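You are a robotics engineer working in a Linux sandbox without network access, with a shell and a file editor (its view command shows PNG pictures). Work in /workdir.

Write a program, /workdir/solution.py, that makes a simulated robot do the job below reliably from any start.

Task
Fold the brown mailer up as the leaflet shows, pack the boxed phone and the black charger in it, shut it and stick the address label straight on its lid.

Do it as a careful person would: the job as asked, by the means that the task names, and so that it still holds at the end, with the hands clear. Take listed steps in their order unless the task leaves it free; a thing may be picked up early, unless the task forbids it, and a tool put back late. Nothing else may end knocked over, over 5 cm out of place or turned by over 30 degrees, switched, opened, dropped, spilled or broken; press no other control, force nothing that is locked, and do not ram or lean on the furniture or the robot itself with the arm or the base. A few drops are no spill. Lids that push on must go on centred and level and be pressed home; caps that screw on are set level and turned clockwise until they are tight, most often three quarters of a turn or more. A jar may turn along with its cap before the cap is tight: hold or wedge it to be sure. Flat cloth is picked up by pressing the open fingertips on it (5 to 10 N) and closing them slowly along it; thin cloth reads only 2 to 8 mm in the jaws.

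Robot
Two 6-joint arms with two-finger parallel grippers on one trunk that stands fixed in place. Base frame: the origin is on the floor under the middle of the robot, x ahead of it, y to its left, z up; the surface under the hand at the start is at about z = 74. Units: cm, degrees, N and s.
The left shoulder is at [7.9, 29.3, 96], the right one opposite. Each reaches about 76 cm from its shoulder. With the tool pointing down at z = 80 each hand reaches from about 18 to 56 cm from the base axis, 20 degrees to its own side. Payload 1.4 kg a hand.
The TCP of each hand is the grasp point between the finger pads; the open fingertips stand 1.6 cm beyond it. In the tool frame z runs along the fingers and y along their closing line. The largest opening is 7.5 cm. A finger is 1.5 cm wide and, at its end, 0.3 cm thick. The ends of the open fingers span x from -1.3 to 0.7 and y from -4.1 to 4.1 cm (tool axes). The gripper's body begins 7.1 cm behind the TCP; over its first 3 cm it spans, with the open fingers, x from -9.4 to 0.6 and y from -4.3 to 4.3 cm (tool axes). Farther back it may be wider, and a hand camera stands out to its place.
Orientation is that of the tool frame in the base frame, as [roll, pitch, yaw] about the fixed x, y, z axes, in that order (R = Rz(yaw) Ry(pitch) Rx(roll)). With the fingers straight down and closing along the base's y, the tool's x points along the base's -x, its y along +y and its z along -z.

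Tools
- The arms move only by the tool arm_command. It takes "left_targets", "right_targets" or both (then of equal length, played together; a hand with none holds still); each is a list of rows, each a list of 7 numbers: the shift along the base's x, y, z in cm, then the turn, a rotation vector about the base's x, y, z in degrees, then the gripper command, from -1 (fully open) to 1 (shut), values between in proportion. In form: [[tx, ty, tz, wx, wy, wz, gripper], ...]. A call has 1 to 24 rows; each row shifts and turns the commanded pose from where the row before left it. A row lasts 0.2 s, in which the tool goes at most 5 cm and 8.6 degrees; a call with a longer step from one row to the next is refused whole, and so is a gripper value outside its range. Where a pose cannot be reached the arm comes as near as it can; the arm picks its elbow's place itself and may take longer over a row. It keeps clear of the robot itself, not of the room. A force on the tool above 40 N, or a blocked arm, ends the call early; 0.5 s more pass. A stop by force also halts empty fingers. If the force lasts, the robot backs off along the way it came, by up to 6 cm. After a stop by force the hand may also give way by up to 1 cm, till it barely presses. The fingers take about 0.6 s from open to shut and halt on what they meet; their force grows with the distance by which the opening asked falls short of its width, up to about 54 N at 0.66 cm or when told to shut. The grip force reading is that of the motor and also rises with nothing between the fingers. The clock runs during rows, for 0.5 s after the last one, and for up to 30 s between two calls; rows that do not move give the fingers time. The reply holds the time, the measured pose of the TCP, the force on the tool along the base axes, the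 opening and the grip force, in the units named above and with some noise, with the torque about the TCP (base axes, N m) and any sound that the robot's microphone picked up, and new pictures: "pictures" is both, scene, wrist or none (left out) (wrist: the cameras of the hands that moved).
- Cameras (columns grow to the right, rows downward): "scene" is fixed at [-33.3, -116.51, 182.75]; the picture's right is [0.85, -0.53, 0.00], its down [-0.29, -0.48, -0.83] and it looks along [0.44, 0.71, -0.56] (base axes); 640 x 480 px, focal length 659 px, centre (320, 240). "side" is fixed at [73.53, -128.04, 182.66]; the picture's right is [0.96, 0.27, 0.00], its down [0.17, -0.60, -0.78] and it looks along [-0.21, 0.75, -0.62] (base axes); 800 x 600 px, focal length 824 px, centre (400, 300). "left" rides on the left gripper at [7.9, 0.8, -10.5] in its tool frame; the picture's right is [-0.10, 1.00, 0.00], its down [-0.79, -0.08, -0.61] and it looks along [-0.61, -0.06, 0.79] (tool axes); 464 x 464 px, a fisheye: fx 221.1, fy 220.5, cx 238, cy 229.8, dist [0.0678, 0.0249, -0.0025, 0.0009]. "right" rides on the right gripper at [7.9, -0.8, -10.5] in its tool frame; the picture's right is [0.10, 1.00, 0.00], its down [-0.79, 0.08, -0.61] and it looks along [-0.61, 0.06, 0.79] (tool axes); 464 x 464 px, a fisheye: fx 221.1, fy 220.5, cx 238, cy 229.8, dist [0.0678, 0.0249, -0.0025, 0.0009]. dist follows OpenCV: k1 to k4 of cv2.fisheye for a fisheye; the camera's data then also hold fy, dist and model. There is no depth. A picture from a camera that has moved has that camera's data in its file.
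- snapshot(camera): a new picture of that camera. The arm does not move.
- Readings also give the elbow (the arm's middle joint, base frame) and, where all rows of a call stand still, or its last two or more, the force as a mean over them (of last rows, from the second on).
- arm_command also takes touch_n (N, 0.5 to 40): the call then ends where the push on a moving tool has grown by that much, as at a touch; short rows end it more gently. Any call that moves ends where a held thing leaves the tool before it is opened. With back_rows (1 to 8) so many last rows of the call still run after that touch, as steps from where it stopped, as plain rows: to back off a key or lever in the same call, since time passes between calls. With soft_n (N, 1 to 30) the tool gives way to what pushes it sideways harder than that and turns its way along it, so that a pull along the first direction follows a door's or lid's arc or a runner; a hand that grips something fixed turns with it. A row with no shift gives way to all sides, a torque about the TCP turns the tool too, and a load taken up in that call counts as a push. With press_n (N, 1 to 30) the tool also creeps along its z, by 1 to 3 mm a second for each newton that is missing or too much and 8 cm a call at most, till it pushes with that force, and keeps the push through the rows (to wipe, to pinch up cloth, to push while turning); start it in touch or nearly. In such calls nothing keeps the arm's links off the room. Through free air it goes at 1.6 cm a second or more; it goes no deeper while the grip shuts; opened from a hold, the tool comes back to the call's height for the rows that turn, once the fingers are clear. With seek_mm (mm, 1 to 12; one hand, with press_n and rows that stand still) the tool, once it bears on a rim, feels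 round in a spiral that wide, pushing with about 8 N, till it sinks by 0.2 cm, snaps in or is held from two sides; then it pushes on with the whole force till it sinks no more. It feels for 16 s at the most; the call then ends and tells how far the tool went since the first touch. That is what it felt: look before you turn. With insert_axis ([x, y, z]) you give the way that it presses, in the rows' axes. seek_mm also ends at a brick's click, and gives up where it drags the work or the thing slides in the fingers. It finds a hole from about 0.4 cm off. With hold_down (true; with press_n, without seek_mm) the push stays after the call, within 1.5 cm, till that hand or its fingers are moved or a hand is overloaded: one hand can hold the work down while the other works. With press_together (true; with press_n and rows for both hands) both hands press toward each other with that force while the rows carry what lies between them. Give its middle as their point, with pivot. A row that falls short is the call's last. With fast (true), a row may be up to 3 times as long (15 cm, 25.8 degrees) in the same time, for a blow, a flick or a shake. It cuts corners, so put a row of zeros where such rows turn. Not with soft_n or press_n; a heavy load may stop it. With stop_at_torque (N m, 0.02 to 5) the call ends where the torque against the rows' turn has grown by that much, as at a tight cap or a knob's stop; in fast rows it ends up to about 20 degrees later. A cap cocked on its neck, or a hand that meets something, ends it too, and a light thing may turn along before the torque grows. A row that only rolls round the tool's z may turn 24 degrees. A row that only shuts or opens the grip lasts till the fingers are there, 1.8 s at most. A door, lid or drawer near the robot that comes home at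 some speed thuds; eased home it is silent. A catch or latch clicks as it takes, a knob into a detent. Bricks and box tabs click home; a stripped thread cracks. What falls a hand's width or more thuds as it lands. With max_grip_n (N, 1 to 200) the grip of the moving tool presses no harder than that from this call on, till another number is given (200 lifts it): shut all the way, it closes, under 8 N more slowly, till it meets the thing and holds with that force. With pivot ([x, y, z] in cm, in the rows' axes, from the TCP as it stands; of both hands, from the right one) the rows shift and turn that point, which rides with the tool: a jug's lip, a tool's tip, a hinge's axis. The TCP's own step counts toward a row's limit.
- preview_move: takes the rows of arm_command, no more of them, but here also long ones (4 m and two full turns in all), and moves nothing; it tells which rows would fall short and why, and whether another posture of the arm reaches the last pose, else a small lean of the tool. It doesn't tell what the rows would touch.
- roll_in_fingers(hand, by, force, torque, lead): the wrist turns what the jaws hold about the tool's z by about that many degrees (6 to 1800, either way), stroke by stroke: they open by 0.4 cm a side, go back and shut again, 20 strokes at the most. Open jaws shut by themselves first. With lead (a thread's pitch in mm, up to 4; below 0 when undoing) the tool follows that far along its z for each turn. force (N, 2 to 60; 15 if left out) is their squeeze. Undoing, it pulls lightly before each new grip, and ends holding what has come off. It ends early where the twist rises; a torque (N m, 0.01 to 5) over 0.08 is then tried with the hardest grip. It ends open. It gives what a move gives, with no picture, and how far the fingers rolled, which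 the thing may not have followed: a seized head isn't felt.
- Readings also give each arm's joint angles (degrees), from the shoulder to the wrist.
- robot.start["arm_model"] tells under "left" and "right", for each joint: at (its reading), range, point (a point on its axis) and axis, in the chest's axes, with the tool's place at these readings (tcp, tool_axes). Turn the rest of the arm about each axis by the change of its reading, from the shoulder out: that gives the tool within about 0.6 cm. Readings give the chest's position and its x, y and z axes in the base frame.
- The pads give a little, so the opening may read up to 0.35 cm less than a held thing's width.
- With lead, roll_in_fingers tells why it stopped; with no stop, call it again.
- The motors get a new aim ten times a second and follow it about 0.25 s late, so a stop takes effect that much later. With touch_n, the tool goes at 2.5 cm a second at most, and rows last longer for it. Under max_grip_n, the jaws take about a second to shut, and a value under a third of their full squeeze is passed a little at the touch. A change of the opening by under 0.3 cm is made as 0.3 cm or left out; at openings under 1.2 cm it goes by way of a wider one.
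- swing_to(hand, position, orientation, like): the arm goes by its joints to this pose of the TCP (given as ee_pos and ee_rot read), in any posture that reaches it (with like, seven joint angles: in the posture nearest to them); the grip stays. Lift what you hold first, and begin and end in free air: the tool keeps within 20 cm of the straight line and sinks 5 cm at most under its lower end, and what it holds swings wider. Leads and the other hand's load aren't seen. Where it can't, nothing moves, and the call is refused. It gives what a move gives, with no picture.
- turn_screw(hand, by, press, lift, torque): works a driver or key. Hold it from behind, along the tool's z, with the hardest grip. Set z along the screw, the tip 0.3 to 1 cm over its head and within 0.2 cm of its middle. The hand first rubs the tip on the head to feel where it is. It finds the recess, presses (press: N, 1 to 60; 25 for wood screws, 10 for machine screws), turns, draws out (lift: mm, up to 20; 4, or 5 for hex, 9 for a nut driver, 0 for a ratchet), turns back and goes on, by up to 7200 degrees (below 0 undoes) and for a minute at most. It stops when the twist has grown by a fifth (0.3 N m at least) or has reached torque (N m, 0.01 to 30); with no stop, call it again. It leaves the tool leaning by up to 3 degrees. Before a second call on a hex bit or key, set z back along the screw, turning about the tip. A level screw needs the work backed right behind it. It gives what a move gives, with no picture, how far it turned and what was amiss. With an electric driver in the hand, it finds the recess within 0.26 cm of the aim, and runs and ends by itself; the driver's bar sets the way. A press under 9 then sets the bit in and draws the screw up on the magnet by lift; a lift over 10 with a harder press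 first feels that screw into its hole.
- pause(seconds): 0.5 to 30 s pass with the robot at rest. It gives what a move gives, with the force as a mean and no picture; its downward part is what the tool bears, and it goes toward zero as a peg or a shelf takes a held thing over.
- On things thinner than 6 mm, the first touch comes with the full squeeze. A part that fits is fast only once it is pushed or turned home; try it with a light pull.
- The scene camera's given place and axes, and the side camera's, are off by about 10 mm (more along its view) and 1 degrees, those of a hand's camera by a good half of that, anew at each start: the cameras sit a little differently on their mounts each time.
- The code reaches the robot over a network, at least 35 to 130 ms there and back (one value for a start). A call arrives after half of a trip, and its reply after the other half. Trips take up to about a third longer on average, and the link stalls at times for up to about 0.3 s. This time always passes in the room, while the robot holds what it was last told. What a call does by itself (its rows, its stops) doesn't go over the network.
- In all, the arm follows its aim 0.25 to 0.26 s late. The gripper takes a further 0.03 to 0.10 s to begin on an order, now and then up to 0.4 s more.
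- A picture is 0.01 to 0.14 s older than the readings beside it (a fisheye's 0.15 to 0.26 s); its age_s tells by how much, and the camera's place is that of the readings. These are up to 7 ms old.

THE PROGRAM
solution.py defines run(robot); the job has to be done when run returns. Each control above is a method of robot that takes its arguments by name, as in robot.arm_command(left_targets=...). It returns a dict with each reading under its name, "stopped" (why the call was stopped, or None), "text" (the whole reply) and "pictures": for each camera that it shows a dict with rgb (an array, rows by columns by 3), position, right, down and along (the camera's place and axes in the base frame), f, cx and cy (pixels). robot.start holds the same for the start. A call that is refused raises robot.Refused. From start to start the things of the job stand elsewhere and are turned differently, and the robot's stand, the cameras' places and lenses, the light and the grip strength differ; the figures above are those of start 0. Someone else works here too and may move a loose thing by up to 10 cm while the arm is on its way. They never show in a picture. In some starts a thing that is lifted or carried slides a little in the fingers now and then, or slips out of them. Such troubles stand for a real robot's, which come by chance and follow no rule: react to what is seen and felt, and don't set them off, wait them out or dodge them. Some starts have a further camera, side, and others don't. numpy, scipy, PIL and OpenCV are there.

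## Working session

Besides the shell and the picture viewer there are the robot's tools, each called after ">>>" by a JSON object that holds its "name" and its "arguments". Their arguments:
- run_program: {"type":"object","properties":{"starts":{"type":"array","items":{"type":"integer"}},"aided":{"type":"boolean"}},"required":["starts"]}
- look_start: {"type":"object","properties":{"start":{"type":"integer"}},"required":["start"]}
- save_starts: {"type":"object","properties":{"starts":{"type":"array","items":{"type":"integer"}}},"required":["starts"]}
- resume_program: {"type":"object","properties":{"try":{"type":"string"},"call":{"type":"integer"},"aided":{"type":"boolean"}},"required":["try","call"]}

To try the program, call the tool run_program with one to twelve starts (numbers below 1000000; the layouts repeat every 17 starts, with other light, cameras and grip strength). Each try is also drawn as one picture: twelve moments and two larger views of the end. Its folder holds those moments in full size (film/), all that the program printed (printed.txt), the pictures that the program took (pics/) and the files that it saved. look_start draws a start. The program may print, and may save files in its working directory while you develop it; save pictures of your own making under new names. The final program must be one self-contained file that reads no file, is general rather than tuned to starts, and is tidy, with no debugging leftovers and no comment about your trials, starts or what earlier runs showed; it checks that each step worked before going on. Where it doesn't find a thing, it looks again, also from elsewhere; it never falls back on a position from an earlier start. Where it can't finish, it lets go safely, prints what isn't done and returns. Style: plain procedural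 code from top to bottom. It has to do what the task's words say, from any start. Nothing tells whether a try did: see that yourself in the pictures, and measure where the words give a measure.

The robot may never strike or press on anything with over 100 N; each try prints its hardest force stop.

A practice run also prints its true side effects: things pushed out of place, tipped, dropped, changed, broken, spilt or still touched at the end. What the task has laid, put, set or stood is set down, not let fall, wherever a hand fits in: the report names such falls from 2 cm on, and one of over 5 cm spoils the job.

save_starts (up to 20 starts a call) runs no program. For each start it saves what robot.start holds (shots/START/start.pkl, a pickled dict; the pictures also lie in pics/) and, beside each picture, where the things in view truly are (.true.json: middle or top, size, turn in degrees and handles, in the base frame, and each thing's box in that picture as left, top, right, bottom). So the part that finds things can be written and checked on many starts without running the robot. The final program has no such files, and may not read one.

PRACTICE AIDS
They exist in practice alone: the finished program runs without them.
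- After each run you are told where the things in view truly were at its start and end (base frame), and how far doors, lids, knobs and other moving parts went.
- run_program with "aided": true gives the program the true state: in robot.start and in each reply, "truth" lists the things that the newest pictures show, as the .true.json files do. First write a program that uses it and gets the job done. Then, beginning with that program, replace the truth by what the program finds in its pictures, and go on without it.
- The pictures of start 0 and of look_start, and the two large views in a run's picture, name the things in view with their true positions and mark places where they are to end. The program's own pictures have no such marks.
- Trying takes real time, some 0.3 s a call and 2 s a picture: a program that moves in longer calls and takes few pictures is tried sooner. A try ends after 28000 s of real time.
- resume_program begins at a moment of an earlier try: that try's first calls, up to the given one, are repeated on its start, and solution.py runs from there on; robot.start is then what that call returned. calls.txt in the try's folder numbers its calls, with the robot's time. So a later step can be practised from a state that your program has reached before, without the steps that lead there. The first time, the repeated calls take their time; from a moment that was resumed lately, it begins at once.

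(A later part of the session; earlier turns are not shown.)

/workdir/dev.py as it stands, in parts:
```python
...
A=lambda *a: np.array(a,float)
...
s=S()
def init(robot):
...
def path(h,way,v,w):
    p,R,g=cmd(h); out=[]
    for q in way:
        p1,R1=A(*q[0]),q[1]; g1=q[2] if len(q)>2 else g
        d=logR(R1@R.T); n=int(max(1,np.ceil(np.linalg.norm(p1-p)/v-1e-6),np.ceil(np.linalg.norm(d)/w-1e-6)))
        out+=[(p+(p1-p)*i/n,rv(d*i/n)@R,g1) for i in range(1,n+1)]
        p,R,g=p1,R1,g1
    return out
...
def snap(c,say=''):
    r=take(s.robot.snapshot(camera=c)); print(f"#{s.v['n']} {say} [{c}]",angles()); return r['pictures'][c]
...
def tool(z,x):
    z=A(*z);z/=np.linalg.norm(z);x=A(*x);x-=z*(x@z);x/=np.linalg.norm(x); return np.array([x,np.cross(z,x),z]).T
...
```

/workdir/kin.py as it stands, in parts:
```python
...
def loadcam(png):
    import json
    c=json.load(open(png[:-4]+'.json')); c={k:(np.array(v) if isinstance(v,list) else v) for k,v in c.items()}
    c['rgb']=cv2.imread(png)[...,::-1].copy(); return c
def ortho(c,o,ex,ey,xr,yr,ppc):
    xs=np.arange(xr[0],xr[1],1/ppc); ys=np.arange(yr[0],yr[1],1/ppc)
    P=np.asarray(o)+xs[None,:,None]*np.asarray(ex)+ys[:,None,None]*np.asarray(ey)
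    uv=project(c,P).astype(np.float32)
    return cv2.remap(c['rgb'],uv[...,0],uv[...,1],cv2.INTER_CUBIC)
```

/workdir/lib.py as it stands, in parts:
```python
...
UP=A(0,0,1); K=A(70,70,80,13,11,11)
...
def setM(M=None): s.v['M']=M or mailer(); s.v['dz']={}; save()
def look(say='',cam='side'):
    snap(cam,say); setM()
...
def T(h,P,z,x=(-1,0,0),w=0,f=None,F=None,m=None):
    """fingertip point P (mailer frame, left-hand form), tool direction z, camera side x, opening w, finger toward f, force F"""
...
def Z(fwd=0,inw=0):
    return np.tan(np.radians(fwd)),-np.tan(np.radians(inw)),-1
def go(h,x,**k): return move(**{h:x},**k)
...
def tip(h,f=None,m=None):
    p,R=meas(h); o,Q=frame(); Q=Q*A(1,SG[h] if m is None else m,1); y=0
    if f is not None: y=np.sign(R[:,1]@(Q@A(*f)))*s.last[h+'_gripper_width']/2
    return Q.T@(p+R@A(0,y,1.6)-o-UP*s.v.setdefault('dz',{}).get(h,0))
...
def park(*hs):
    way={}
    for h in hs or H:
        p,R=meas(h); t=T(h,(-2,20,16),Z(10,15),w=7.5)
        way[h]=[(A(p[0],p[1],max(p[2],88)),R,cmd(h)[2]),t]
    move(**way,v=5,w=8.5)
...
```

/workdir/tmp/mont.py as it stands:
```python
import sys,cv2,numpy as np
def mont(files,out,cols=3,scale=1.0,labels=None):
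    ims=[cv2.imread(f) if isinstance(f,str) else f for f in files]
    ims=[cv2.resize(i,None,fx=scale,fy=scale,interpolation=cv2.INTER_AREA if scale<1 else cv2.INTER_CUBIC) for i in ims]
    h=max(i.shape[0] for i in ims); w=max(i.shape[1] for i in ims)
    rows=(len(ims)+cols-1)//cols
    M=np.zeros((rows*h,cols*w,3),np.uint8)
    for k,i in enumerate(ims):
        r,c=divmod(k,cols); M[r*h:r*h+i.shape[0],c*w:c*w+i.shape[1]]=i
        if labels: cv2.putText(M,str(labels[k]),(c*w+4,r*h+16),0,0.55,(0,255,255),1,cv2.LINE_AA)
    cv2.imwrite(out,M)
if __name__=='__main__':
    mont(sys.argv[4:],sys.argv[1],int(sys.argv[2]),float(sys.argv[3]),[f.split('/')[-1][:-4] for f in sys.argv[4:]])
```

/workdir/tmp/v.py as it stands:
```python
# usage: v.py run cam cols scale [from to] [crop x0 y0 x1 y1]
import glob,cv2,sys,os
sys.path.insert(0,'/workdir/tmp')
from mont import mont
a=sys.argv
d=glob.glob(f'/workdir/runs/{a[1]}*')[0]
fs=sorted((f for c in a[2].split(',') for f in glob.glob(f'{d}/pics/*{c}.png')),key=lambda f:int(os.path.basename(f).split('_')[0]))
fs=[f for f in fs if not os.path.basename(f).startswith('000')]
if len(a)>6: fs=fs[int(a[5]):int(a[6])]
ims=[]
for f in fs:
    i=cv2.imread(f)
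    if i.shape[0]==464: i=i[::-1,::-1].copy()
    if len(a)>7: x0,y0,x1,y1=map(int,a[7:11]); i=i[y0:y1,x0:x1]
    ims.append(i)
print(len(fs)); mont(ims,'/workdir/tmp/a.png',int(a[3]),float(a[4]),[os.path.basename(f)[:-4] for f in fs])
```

>>> {"name": "resume_program", "arguments": {"try": "051_start0", "call": 225, "aided": true}}

```text
start 0: the program crashed; ended at 304 s after 5 calls; force stops 0; side effects: parcel left side is still touched; parcel phone is still touched; parcel flap is still touched; parcel left dust is still touched; picture: runs/052_start0/film.png
truly, at the start (base frame, cm): brown mailer middle [36.8, 4.6, 74.1], turned -67.0 degrees; boxed phone middle [41.8, -31.6, 74.8], turned -22.0 degrees; brown mailer inside top [37.1, 4.8, 74.3], turned -67.0 degrees; black charger middle [25.6, -16.5, 75.0], turned -101.0 degrees; address label middle [35.1, 44.9, 81.5], turned -98.0 degrees; brown mailer left outer wall middle [31.7, 16.7, 74.1], turned to -0.0 degrees (shut 90.0, open 0.0); brown mailer right front ear middle [33.5, -9.6, 74.1], turned to -0.0 degrees (shut 90.0, open 0.0); brown mailer left back ear middle [40.0, 18.9, 74.1], turned to 0.0 degrees (shut 90.0, open 0.0); brown mailer left wall top middle [30.3, 20.0, 74.1], turned to 0.0 degrees (shut 90.0, open 0.0); brown mailer left inner wall middle [29.0, 23.3, 74.1], turned to 0.0 degrees (shut 90.0, open 0.0); brown mailer left front ear middle [24.3, 12.3, 74.1], turned to -0.0 degrees (shut 90.0, open 0.0); brown mailer back wall middle [44.8, 8.0, 74.1], turned to -0.0 degrees (shut 90.0, open 0.0); brown mailer right outer wall middle [41.8, -7.4, 74.1], turned to -0.0 degrees (shut 90.0, open 0.0); brown mailer right wall top middle [43.2, -10.8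, 74.1], turned to 0.0 degrees (shut 90.0, open 0.0); brown mailer left lid wing middle [48.3, 21.5, 74.1], turned to 0.0 degrees (shut 90.0, open 0.0); brown mailer right inner wall middle [44.6, -14.0, 74.1], turned to 0.0 degrees (shut 90.0, open 0.0)
truly, at the end (base frame, cm): brown mailer middle [37.0, 4.9, 74.7], turned -76.0 degrees; boxed phone middle [38.6, -6.0, 86.9], turned 71.0 degrees; black charger middle [25.6, -16.5, 75.0], turned -101.0 degrees; address label middle [35.1, 44.9, 81.5], turned -98.0 degrees; brown mailer left front ear middle [31.7, 13.5, 77.3], turned to 90.1 degrees (shut 90.0, open 0.0); brown mailer left inner wall middle [34.7, 13.9, 77.6], turned to 97.3 degrees (shut 90.0, open 0.0); brown mailer left outer wall middle [34.5, 14.5, 77.4], turned to 90.4 degrees (shut 90.0, open 0.0); brown mailer left wall top middle [34.6, 14.4, 80.7], turned to 82.0 degrees (shut 90.0, open 0.0); brown mailer right lid wing middle [44.6, -3.9, 87.1], turned to -0.2 degrees (shut 90.0, open 0.0); brown mailer right wall top middle [39.3, -4.0, 81.9], turned to 81.0 degrees (shut 90.0, open 0.0); brown mailer front wall middle [31.7, 3.7, 78.0], turned to 89.4 degrees (shut 90.0, open 0.0); brown mailer right outer wall middle [39.4, -4.5, 78.6], turned to 89.6 degrees (shut 90.0, open 0.0); brown mailer right inner wall middle [39.2, -3.8, 78.7], turned to 98.3 degrees (shut 90.0, open 0.0); brown mailer right front ear middle [36.4, -4.9, 78.4], turned to 89.5 degrees (shut 90.0, open 0.0); brown mailer left lid wing middle [39.2, 17.6, 85.8], turned to -4.3 degrees (shut 90.0, open 0.0); brown mailer right back ear middle [42.3, -3.4, 78.4], turned to 89.5 degrees (shut 90.0, open 0.0)
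truly, parts that move: brown mailer left outer wall turns from 90 (shut) to 0 (open) degrees: -0 at the start, -0 to 90.4 on the way, 90.4 at the end; brown mailer right front ear turns from 90 (shut) to 0 (open) degrees: -0 at the start, -0 to 94.1 on the way, 89.5 at the end; brown mailer left back ear turns from 90 (shut) to 0 (open) degrees: 0 at the start, 0 to 90.1 on the way, 90.1 at the end; brown mailer left wall top turns from 90 (shut) to 0 (open) degrees: 0 at the start, 0 to 83.4 on the way, 82 at the end; brown mailer left inner wall turns from 90 (shut) to 0 (open) degrees: 0 at the start, 0 to 97.8 on the way, 97.3 at the end; brown mailer left front ear turns from 90 (shut) to 0 (open) degrees: -0 at the start, -0 to 90.1 on the way, 90.1 at the end; brown mailer back wall turns from 90 (shut) to 0 (open) degrees: -0 at the start, -0 to 88.9 on the way, 88.9 at the end; brown mailer right outer wall turns from 90 (shut) to 0 (open) degrees: -0 at the start, -0 to 89.9 on the way, 89.6 at the end
resumed 293.8 293.8
{'name': 'boxed phone', 'centre': [41.8, -31.6, 74.8], 'size': [13.2, 5.8, 1.7], 'yaw': -22.0, 'tilt': 0, 'foot_top_z': [74.0, 75.7]}
#225 grip r lag [ 0.32 -0.06  0.41] [-0. -0. -0.] F [ 0. -0.  2.] w 5.77 
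ODD right hand out of reach, row 13 (row 13: the arm would meet the other arm; short by 0.8 cm and 3.0 degrees)
Traceback (most recent call last):
  File "solution.py", line 5, in run
    pack('right','boxed phone',5.8,1.7,.3); pack('right','black charger',3.8,2.1,2.0); park(); look()
    ~~~~^^^^^^^^^^^^^^^^^^^^^^^^^^^^^^^^^^
  File "/workdir/steps.py", line 226, in pack
    go(h,[hover(E(z0+.4),12)],v=5,w=8,hold=1); snap(h); go(h,E(z0+.4),v=1.5,hold=1,say='in'); snap(h); print(tip(h))
    ~~^^^^^^^^^^^^^^^^^^^^^^^^^^^^^^^^^^^^^^^
  File "/workdir/lib.py", line 23, in go
    def go(h,x,**k): return move(**{h:x},**k)
                            ~~~~^^^^^^^^^^^^^
  File "/workdir/dev.py", line 67, in move
    if any('out of reach' in x for x in odd): raise RuntimeError('short')
                                              ^^^^^^^^^^^^^^^^^^^^^^^^^^^
RuntimeError: short
```

View /workdir/runs/052_start0/film.png

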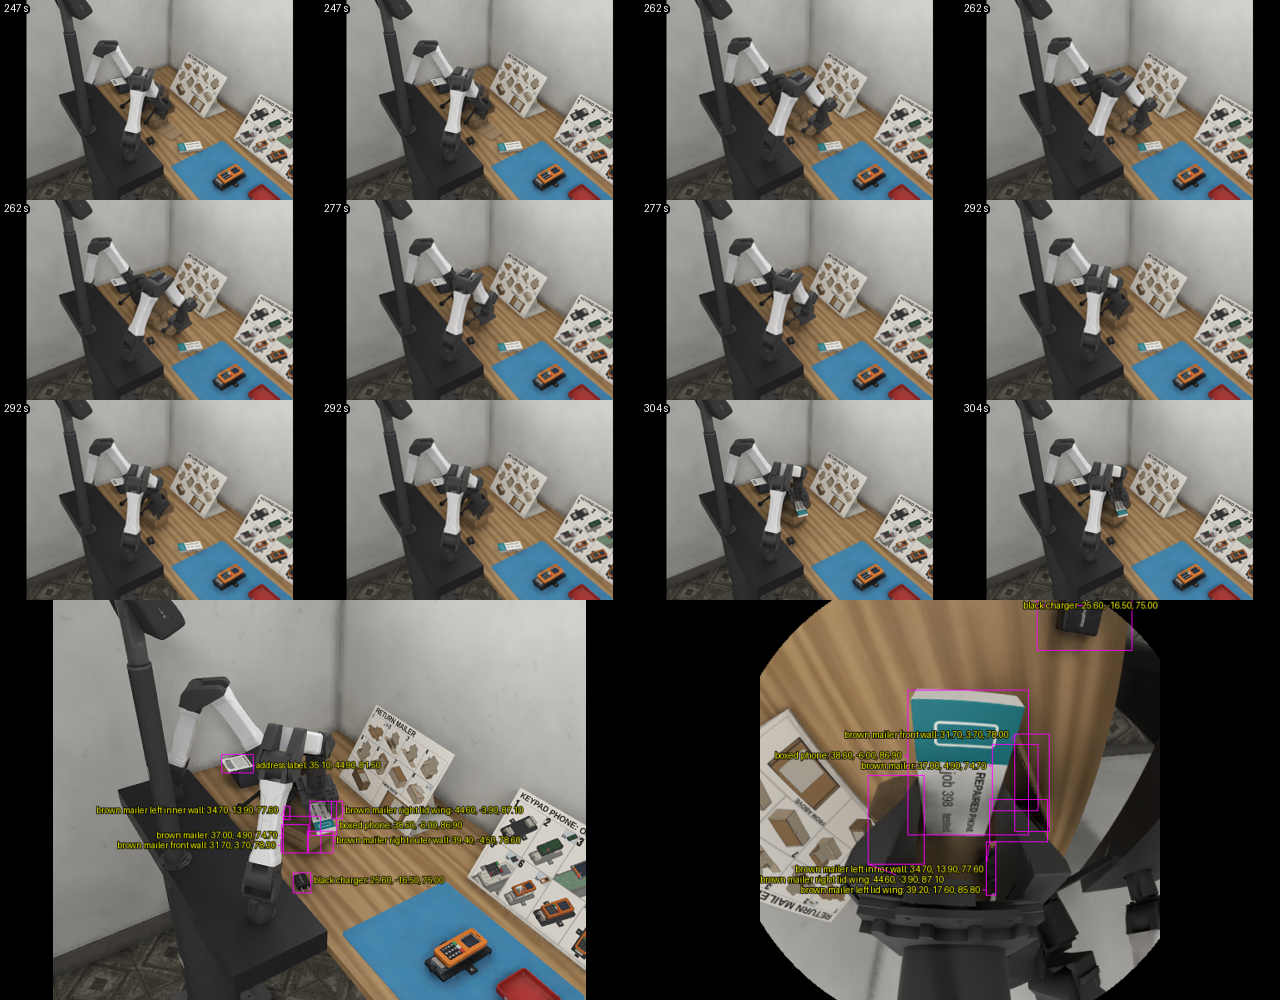

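```bash
cd /workdir && cat >> steps.py <<'E'
def away(h):
    go(h,T(h,(-2,32,20),Z(10,0),w=7.5),v=5,w=8.5)
def pack(h,name,wid,hh,z0,lam=12,fw=8,v=0):
    t=s.v['truth'][name]; c=A(*t['centre']); yaw=(t['yaw']+60)%180-60; print(t)
    R=Rz(yaw)@tool(Z(lam,0),(-1,0,0)); P=A(c[0],c[1],74.35); p=P-R[:,2]*1.6
    go(h,[(p+UP*9,R,-1)],v=5,w=8); go(h,(p,R,-1),hold=1); go(h,(p,R,1),hold=4,max_grip_n=25,say='grip'); go(h,(p+UP*13,R,1),v=3)
    E=lambda z,w=0,u=-.5,v=v:T(h,(u,v,z),Z(fw,lam),x=O,w=w)
    go(h,[E(13,u=-4,v=24),E(11,u=-4),E(9,u=-1)],v=5,w=8,hold=1); snap(h); go(h,E(z0+.4),v=1.5,hold=1,say='in'); snap(h); print(tip(h))
    go(h,E(z0+.4,wid+.8),hold=3,max_grip_n=200); go(h,[E(9,wid+.8,u=-1),E(12,wid+.8,u=-4),E(13,u=-4,v=24,w=7.5)],v=3); look('packed'); print(s.v['truth'][name])
E
cat > solution.py <<'E'
import sys; sys.path.insert(0,'/workdir')
from steps import *
def run(robot):
    init(robot); setM(); away('left')
    pack('right','boxed phone',5.8,1.7,.3); pack('right','black charger',3.8,2.1,2.0); park(); look()
E
python dry.py 051 225
```

```text
dry ok
```

>>> {"name": "resume_program", "arguments": {"try": "051_start0", "call": 225, "aided": true}}

```text
start 0: the program ran to its end; ended at 336 s after 25 calls; force stops 0; side effects: parcel charger was dropped, not set down; picture: runs/053_start0/film.png
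truly, at the start (base frame, cm): brown mailer middle [36.8, 4.6, 74.1], turned -67.0 degrees; boxed phone middle [41.8, -31.6, 74.8], turned -22.0 degrees; brown mailer inside top [37.1, 4.8, 74.3], turned -67.0 degrees; black charger middle [25.6, -16.5, 75.0], turned -101.0 degrees; address label middle [35.1, 44.9, 81.5], turned -98.0 degrees; brown mailer left outer wall middle [31.7, 16.7, 74.1], turned to -0.0 degrees (shut 90.0, open 0.0); brown mailer right front ear middle [33.5, -9.6, 74.1], turned to -0.0 degrees (shut 90.0, open 0.0); brown mailer left back ear middle [40.0, 18.9, 74.1], turned to 0.0 degrees (shut 90.0, open 0.0); brown mailer left wall top middle [30.3, 20.0, 74.1], turned to 0.0 degrees (shut 90.0, open 0.0); brown mailer left inner wall middle [29.0, 23.3, 74.1], turned to 0.0 degrees (shut 90.0, open 0.0); brown mailer left front ear middle [24.3, 12.3, 74.1], turned to -0.0 degrees (shut 90.0, open 0.0); brown mailer back wall middle [44.8, 8.0, 74.1], turned to -0.0 degrees (shut 90.0, open 0.0); brown mailer right outer wall middle [41.8, -7.4, 74.1], turned to -0.0 degrees (shut 90.0, open 0.0); brown mailer right wall top middle [43.2, -10.8, 74.1], turned to 0.0 degrees (shut 90.0, open 0.0); brown mailer left lid wing middle [48.3, 21.5, 74.1], turned to 0.0 degrees (shut 90.0, open 0.0); brown mailer right inner wall middle [44.6, -14.0, 74.1], turned to 0.0 degrees (shut 90.0, open 0.0)
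truly, at the end (base frame, cm): brown mailer middle [43.0, 13.8, 74.1], turned -78.0 degrees; boxed phone middle [43.4, 11.5, 75.1], turned 102.0 degrees; brown mailer inside top [43.4, 13.9, 74.3], turned -78.0 degrees; address label middle [35.1, 44.9, 81.5], turned -98.0 degrees; brown mailer right lid wing middle [50.7, 4.1, 85.9], turned to 0.0 degrees (shut 90.0, open 0.0); brown mailer left lid wing middle [46.2, 25.8, 85.9], turned to 0.1 degrees (shut 90.0, open 0.0); brown mailer left wall top middle [41.0, 23.1, 80.7], turned to 81.8 degrees (shut 90.0, open 0.0); brown mailer right wall top middle [44.9, 4.5, 80.7], turned to 82.3 degrees (shut 90.0, open 0.0); brown mailer left outer wall middle [41.0, 23.4, 77.4], turned to 89.6 degrees (shut 90.0, open 0.0); label feeder middle [38.7, 44.4, 77.7], turned -98.0 degrees; brown mailer left front ear middle [38.1, 22.5, 77.3], turned to 89.5 degrees (shut 90.0, open 0.0); brown mailer left inner wall middle [41.1, 22.7, 77.6], turned to 97.5 degrees (shut 90.0, open 0.0); brown mailer right outer wall middle [45.0, 4.2, 77.4], turned to 89.6 degrees (shut 90.0, open 0.0); brown mailer right inner wall middle [44.9, 4.9, 77.5], turned to 97.0 degrees (shut 90.0, open 0.0); brown mailer tuck flap middle [48.6, 15.0, 94.0], turned to -0.2 degrees (shut 90.0, open 0.0); brown mailer lid middle [48.4, 14.9, 85.9], turned to -0.9 degrees (shut 90.0, open 0.0)
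truly, parts that move: brown mailer left outer wall turns from 90 (shut) to 0 (open) degrees: -0 at the start, -0 to 89.6 on the way, 89.6 at the end; brown mailer right front ear turns from 90 (shut) to 0 (open) degrees: -0 at the start, -0 to 89.5 on the way, 89.5 at the end; brown mailer left back ear turns from 90 (shut) to 0 (open) degrees: 0 at the start, 0 to 89.5 on the way, 89.5 at the end; brown mailer left wall top turns from 90 (shut) to 0 (open) degrees: 0 at the start, 0 to 82.3 on the way, 81.8 at the end; brown mailer left inner wall turns from 90 (shut) to 0 (open) degrees: 0 at the start, 0 to 97.5 on the way, 97.5 at the end; brown mailer left front ear turns from 90 (shut) to 0 (open) degrees: -0 at the start, -0 to 89.5 on the way, 89.5 at the end; brown mailer back wall turns from 90 (shut) to 0 (open) degrees: -0 at the start, -0 to 89.6 on the way, 89.6 at the end; brown mailer right outer wall turns from 90 (shut) to 0 (open) degrees: -0 at the start, -0 to 89.6 on the way, 89.6 at the end
resumed 293.8 293.8
{'name': 'boxed phone', 'centre': [41.8, -31.6, 74.8], 'size': [13.2, 5.8, 1.7], 'yaw': -22.0, 'tilt': 0, 'foot_top_z': [74.0, 75.7]}
#226 grip r lag [ 0.18 -0.02  0.33] [-0. -0. -0.] F [-3.  1.  2.] w 5.8 
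#229  [right] M=(36.9, 5.0, 74.1, -85.0, 0) bw=89 fw=89 l=0 lfe=90 liw=97 lwt=82 riw=98 rlw=0 row=90 rwt=81 tf=0
#230 in r lag [0.35 0.67 2.79] [ 2. -0. -0.] F [-0. -2.  9.] w 5.75 
#231  [right] M=(36.9, 4.9, 74.1, -86.0, 0) bw=89 fw=89 l=-2 lfe=90 liw=97 low=90 lwt=82 riw=97 rlw=0 row=90 rwt=82
[-0.04 -0.65  3.5 ]
#234 packed [side] M=(36.6, 4.8, 74.1, -86.0, 0) l=-1 lfe=90 liw=97 llw=0 low=90 lwt=82 riw=97 rlw=0 row=90 rwt=82
{'name': 'boxed phone', 'centre': [36.9, 2.5, 75.1], 'size': [13.2, 5.8, 1.7], 'yaw': 94.0, 'tilt': 0, 'foot_top_z': [74.3, 76.0]}
{'name': 'black charger', 'centre': [25.6, -16.5, 75.0], 'size': [6.6, 3.8, 2.1], 'yaw': -101.0, 'tilt': 0, 'foot_top_z': [74.0, 76.1]}
#237 grip r lag [0.24 0.01 0.33] [0. 0. 0.] F [0. 1. 1.] w 3.77 
HEARD thud
STOP stopped in row 1 (right hand): the held thing left the tool; the commanded pose is now the measured one
#240  [right] M=(36.6, 4.8, 74.1, -86.0, 0) fw=89 lfe=90 liw=97 llw=0 low=90 lwt=82 riw=97 rlw=0 row=90 rwt=82
#241 in r lag [ 0.86 -1.27  4.5 ] [-1. -3. -2.] F [-6. -8. 18.] w 0.0 
#242  [right] M=(41.1, 12.3, 74.1, -82.0, 0) bw=89 fw=91 l=-1 lfe=90 liw=97 lwt=82 riw=97 rlw=0 row=90 rwt=82 tf=0
[0.36 1.38 6.9 ]
#245 packed [side] M=(43.0, 13.8, 74.1, -78.0, 0) l=-1 lbe=90 lfe=90 liw=98 llw=0 low=90 lwt=82 row=90 rwt=82 tf=0
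{'name': 'black charger', 'centre': [-0.4, -18.6, 6.5], 'size': [6.6, 3.8, 2.1], 'yaw': -109.0, 'tilt': 90, 'foot_top_z': [4.6, 8.4]}
#247  [side] M=(43.0, 13.8, 74.1, -78.0, 0) lfe=90 liw=98 llw=0 low=90 lwt=82 riw=97 rlw=0 row=90 rwt=82 tf=0
```

```bash
cd /workdir && python tmp/v.py 053 right,side 3 0.8; cat runs/053_start0/calls.txt | tail -28 | cut -c1-160
```

```text
7
223 291.3 s arm_command
224 292.4 s arm_command
225 293.8 s arm_command
226 295.6 s arm_command
227 297.4 s arm_command
228 298.8 s arm_command
229 301.2 s arm_command
230 302.8 s arm_command
231 308.0 s arm_command
232 308.1 s snapshot
233 310.1 s arm_command
234 310.1 s snapshot
235 311.7 s arm_command
236 315.1 s arm_command
237 315.2 s snapshot
238 316.4 s arm_command
239 317.8 s arm_command
240 321.2 s arm_command
241 322.8 s arm_command
242 323.5 s arm_command
243 323.6 s snapshot
244 328.0 s arm_command
245 328.1 s snapshot
246 329.9 s arm_command
247 333.2 s arm_command
248 333.3 s snapshot
249 336.2 s arm_command
250 336.3 s snapshot
```

View /workdir/tmp/a.png

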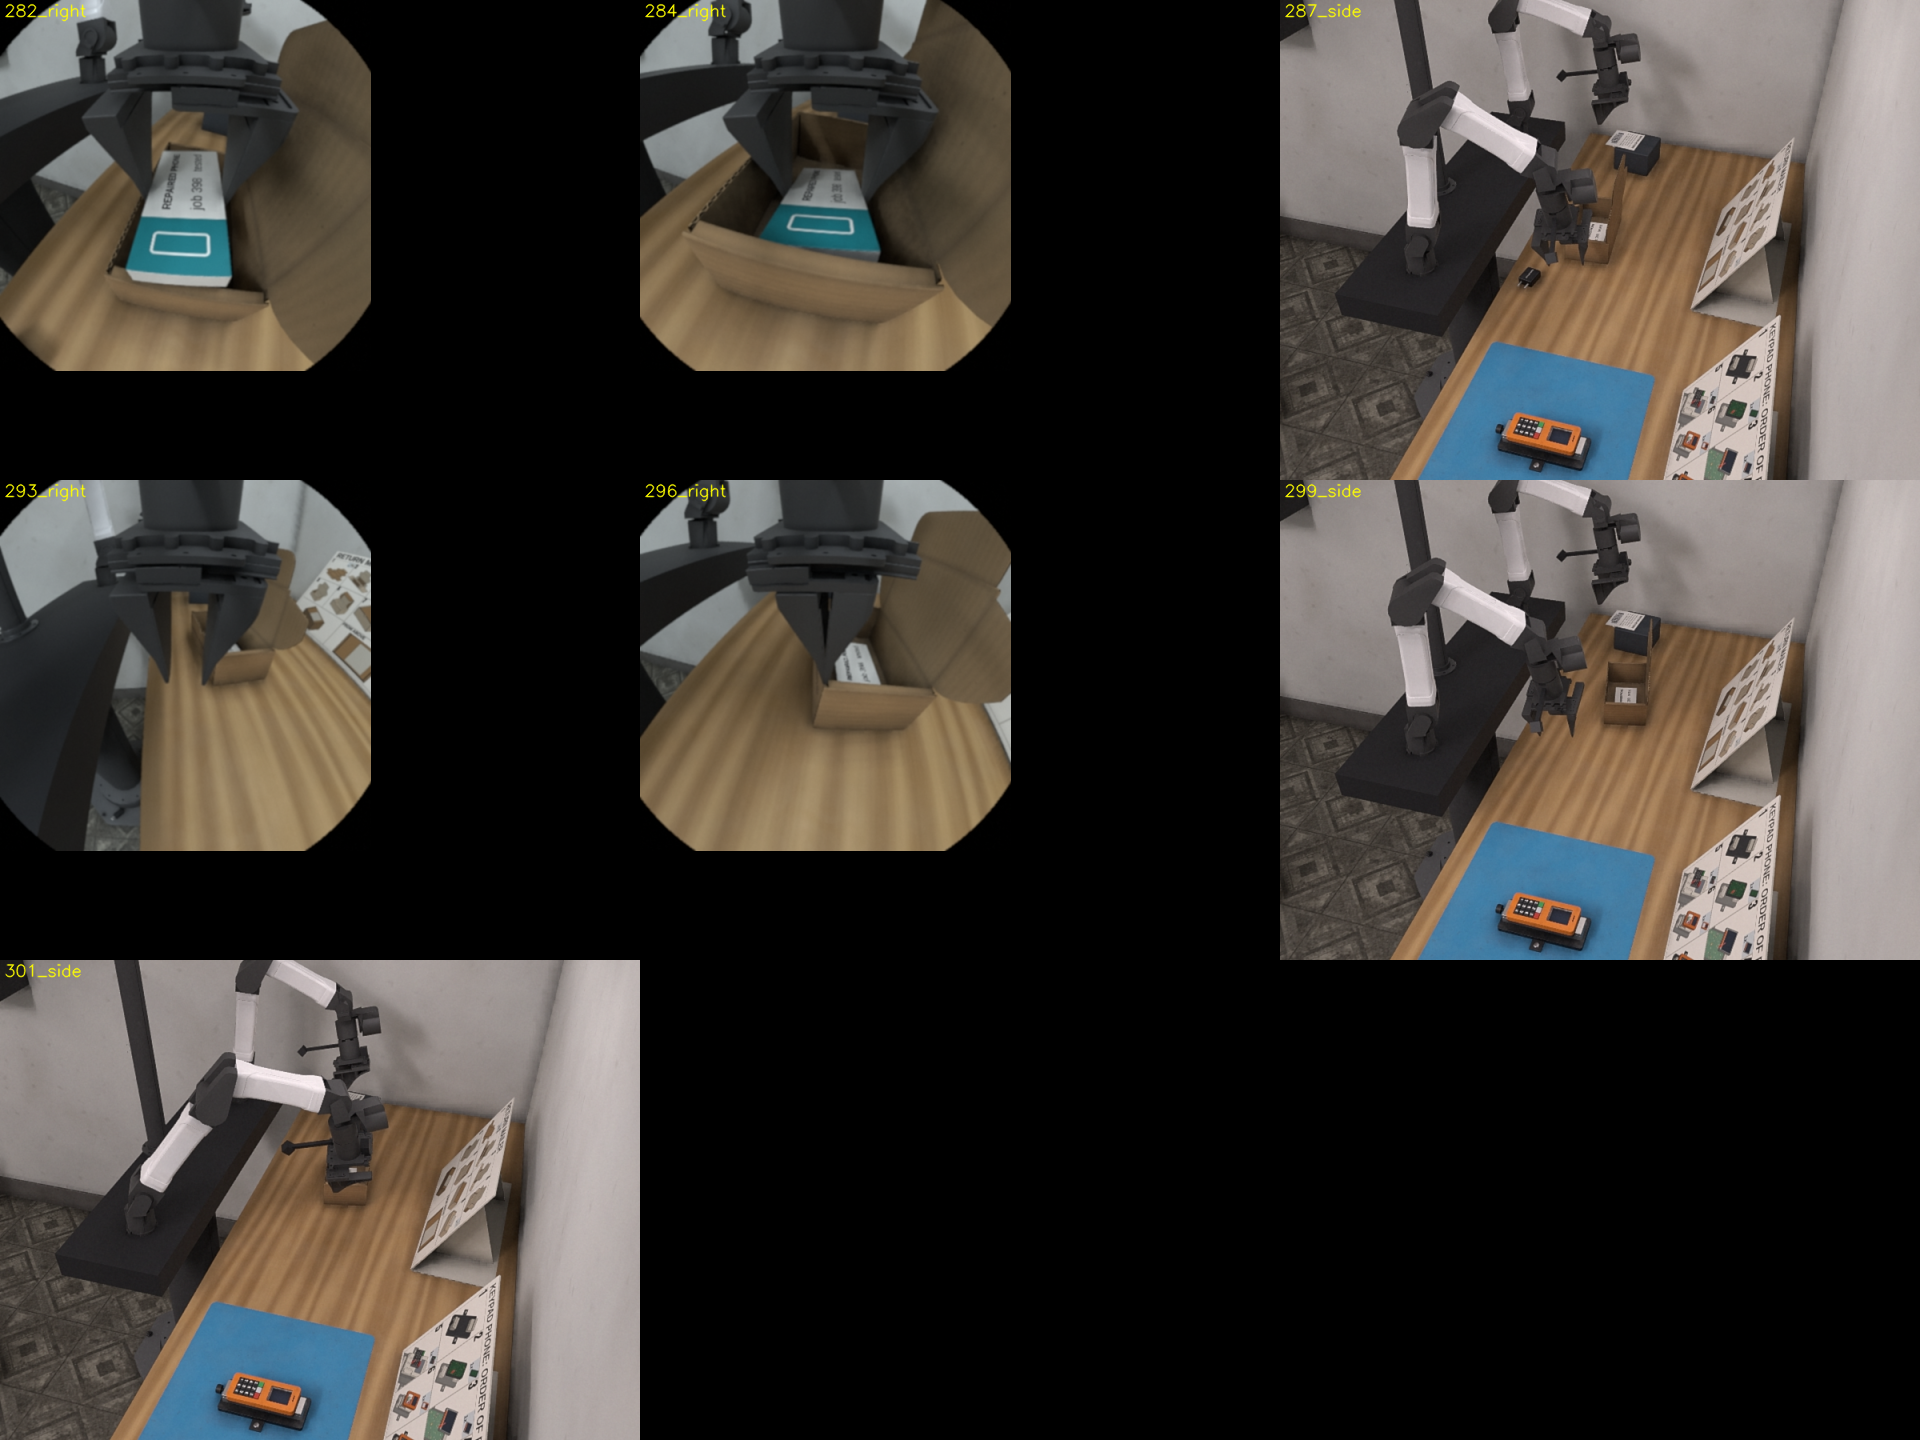

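```bash
cd /workdir && ls runs/053_start0/film runs/053_start0/pics | tr '\n' ' '; python - <<'E'
from kin import *
import json,glob
f=sorted(glob.glob('runs/053_start0/pics/284_right.png'))[0]
c=loadcam(f)
# tool-frame camera
c2=dict(c); c2['position']=np.array([7.9,-.8,-10.5]); c2['right']=[.1,1,0]; c2['down']=[-.79,.08,-.61]; c2['along']=[-.61,.06,.79]
im=ortho(c2,(0.7,0,0),(0,1,0),(0,0,1),(-10,10),(-11,4),45)
for y in range(-10,10): cv2.line(im,(int((y+10)*45),0),(int((y+10)*45),im.shape[0]),(255,255,0) if y==0 else (90,90,200),1)
for z in range(-11,4): cv2.line(im,(0,int((z+11)*45)),(im.shape[1],int((z+11)*45)),(255,255,0) if z==0 else (90,90,200),1)
cv2.imwrite('tmp/a.png',(255*(im[...,::-1]/255.)**.6).astype(np.uint8))
E
```

```text
runs/053_start0/film: 00_292s.png 01_292s.png 02_308s.png 03_308s.png 04_308s.png 05_308s.png 06_328s.png 07_328s.png 08_328s.png 09_328s.png 10_336s.png 11_336s.png  runs/053_start0/pics: 282_right.json 282_right.png 284_right.json 284_right.png 287_side.json 287_side.png 293_right.json 293_right.png 296_right.json 296_right.png 299_side.json 299_side.png 301_side.json 301_side.png 
```

View /workdir/tmp/a.png

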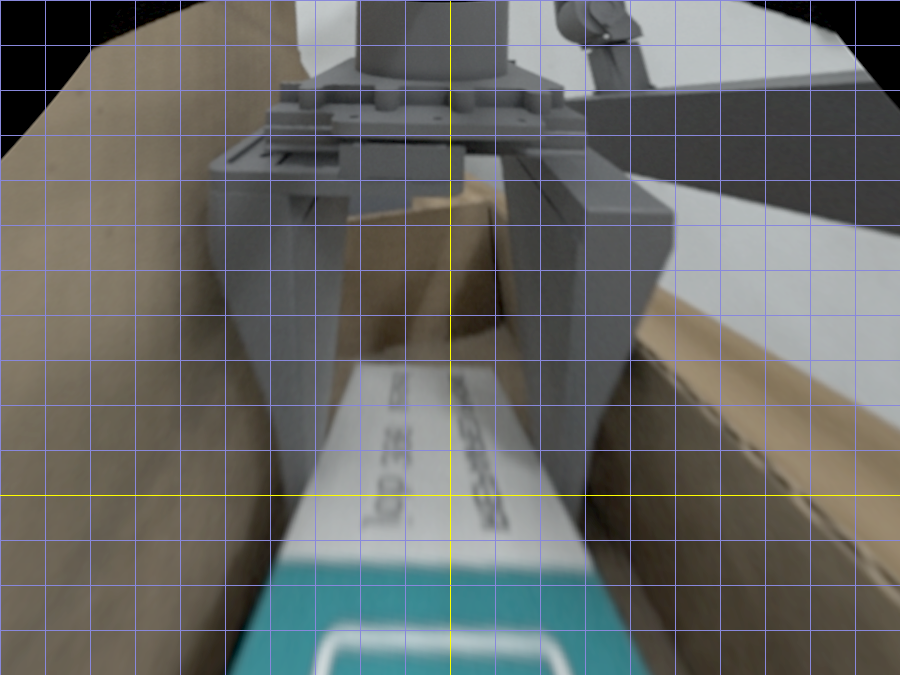

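View /workdir/runs/053_start0/film.png

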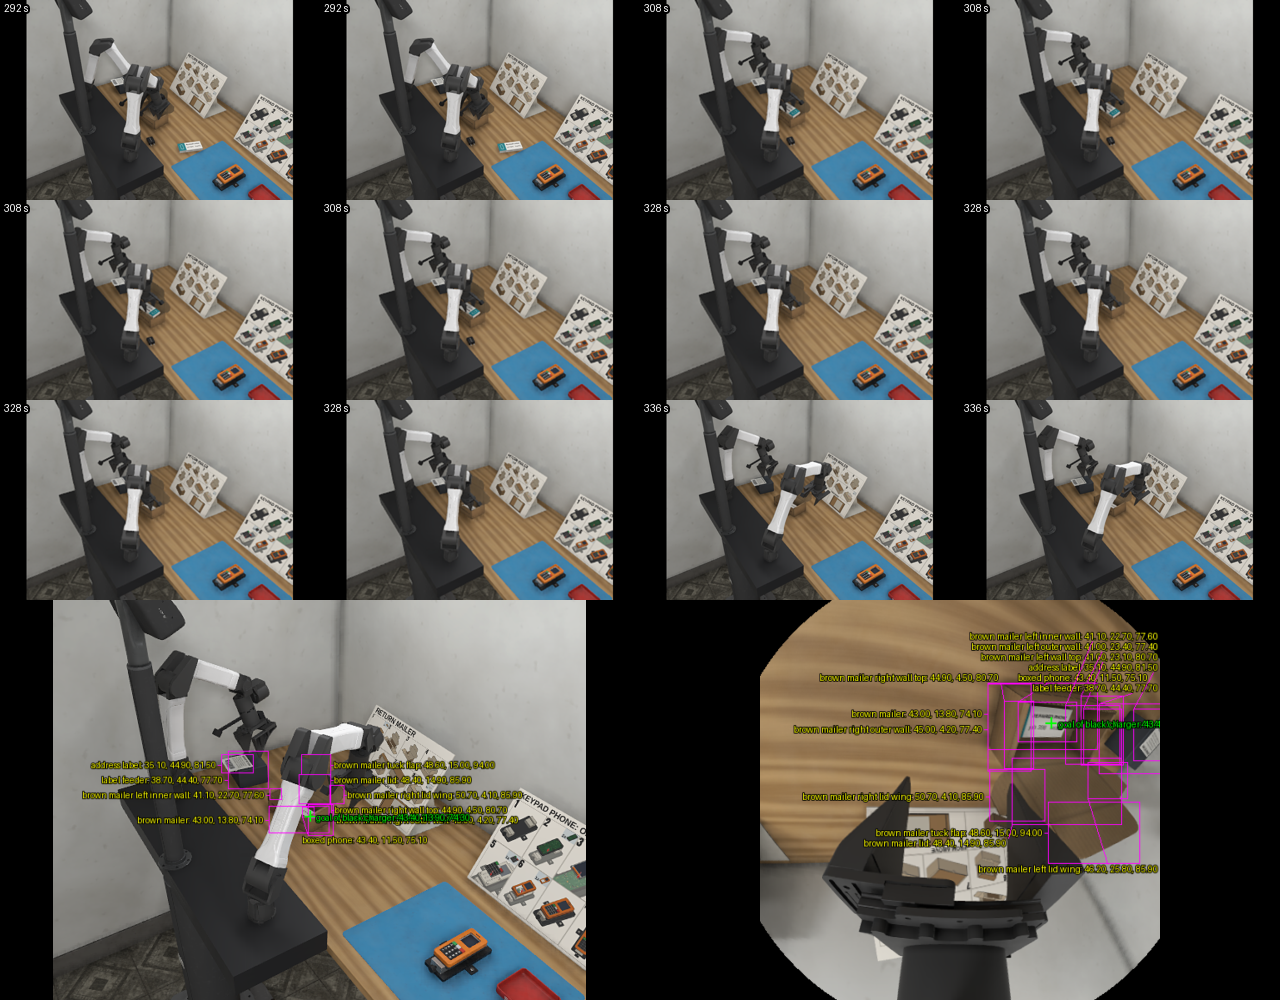

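```bash
cd /workdir
cat >> steps.py <<'E'
def pack(h,name,wid,hh,z0,lam=8,fw=0,v=0):
    t=s.v['truth'][name]; c=A(*t['centre']); yaw=(t['yaw']+60)%180-60
    R=Rz(yaw)@tool(Z(lam,0),(-1,0,0)); P=A(c[0],c[1],74.2); p=P-R[:,2]*1.6
    go(h,[(p+UP*9,R,-1)],v=5,w=8); go(h,(p,R,-1),hold=1); go(h,(p,R,1),hold=4,max_grip_n=200,say='grip'); go(h,(p+UP*2.5,R,1),v=1.5)
    E=lambda z,w=0,u=0,v=v:T(h,(u,v,z),Z(fw,lam),x=O,w=w)
    go(h,[E(3,u=-2,v=22),E(10,u=-2,v=21),E(9.5,u=-2),E(8.5)],v=3,w=8,hold=1); snap(h); go(h,E(z0+.2),v=1.5,hold=1,say='in'); snap(h); print(tip(h))
    go(h,E(z0+.2,wid+.5),hold=3); go(h,[E(9,wid+.5),E(12,wid+.5,u=-3),E(13,u=-4,v=24,w=7.5)],v=3); look('packed'); print(s.v['truth'][name])
E
cat > solution.py <<'E'
import sys; sys.path.insert(0,'/workdir')
from steps import *
def run(robot):
    init(robot); setM(); away('left'); away('right'); look()
    pack('right','boxed phone',5.8,1.7,.3); pack('right','black charger',3.8,2.1,2.0); away('right'); look()
E
python dry.py 051 225
```

```text
dry ok
```

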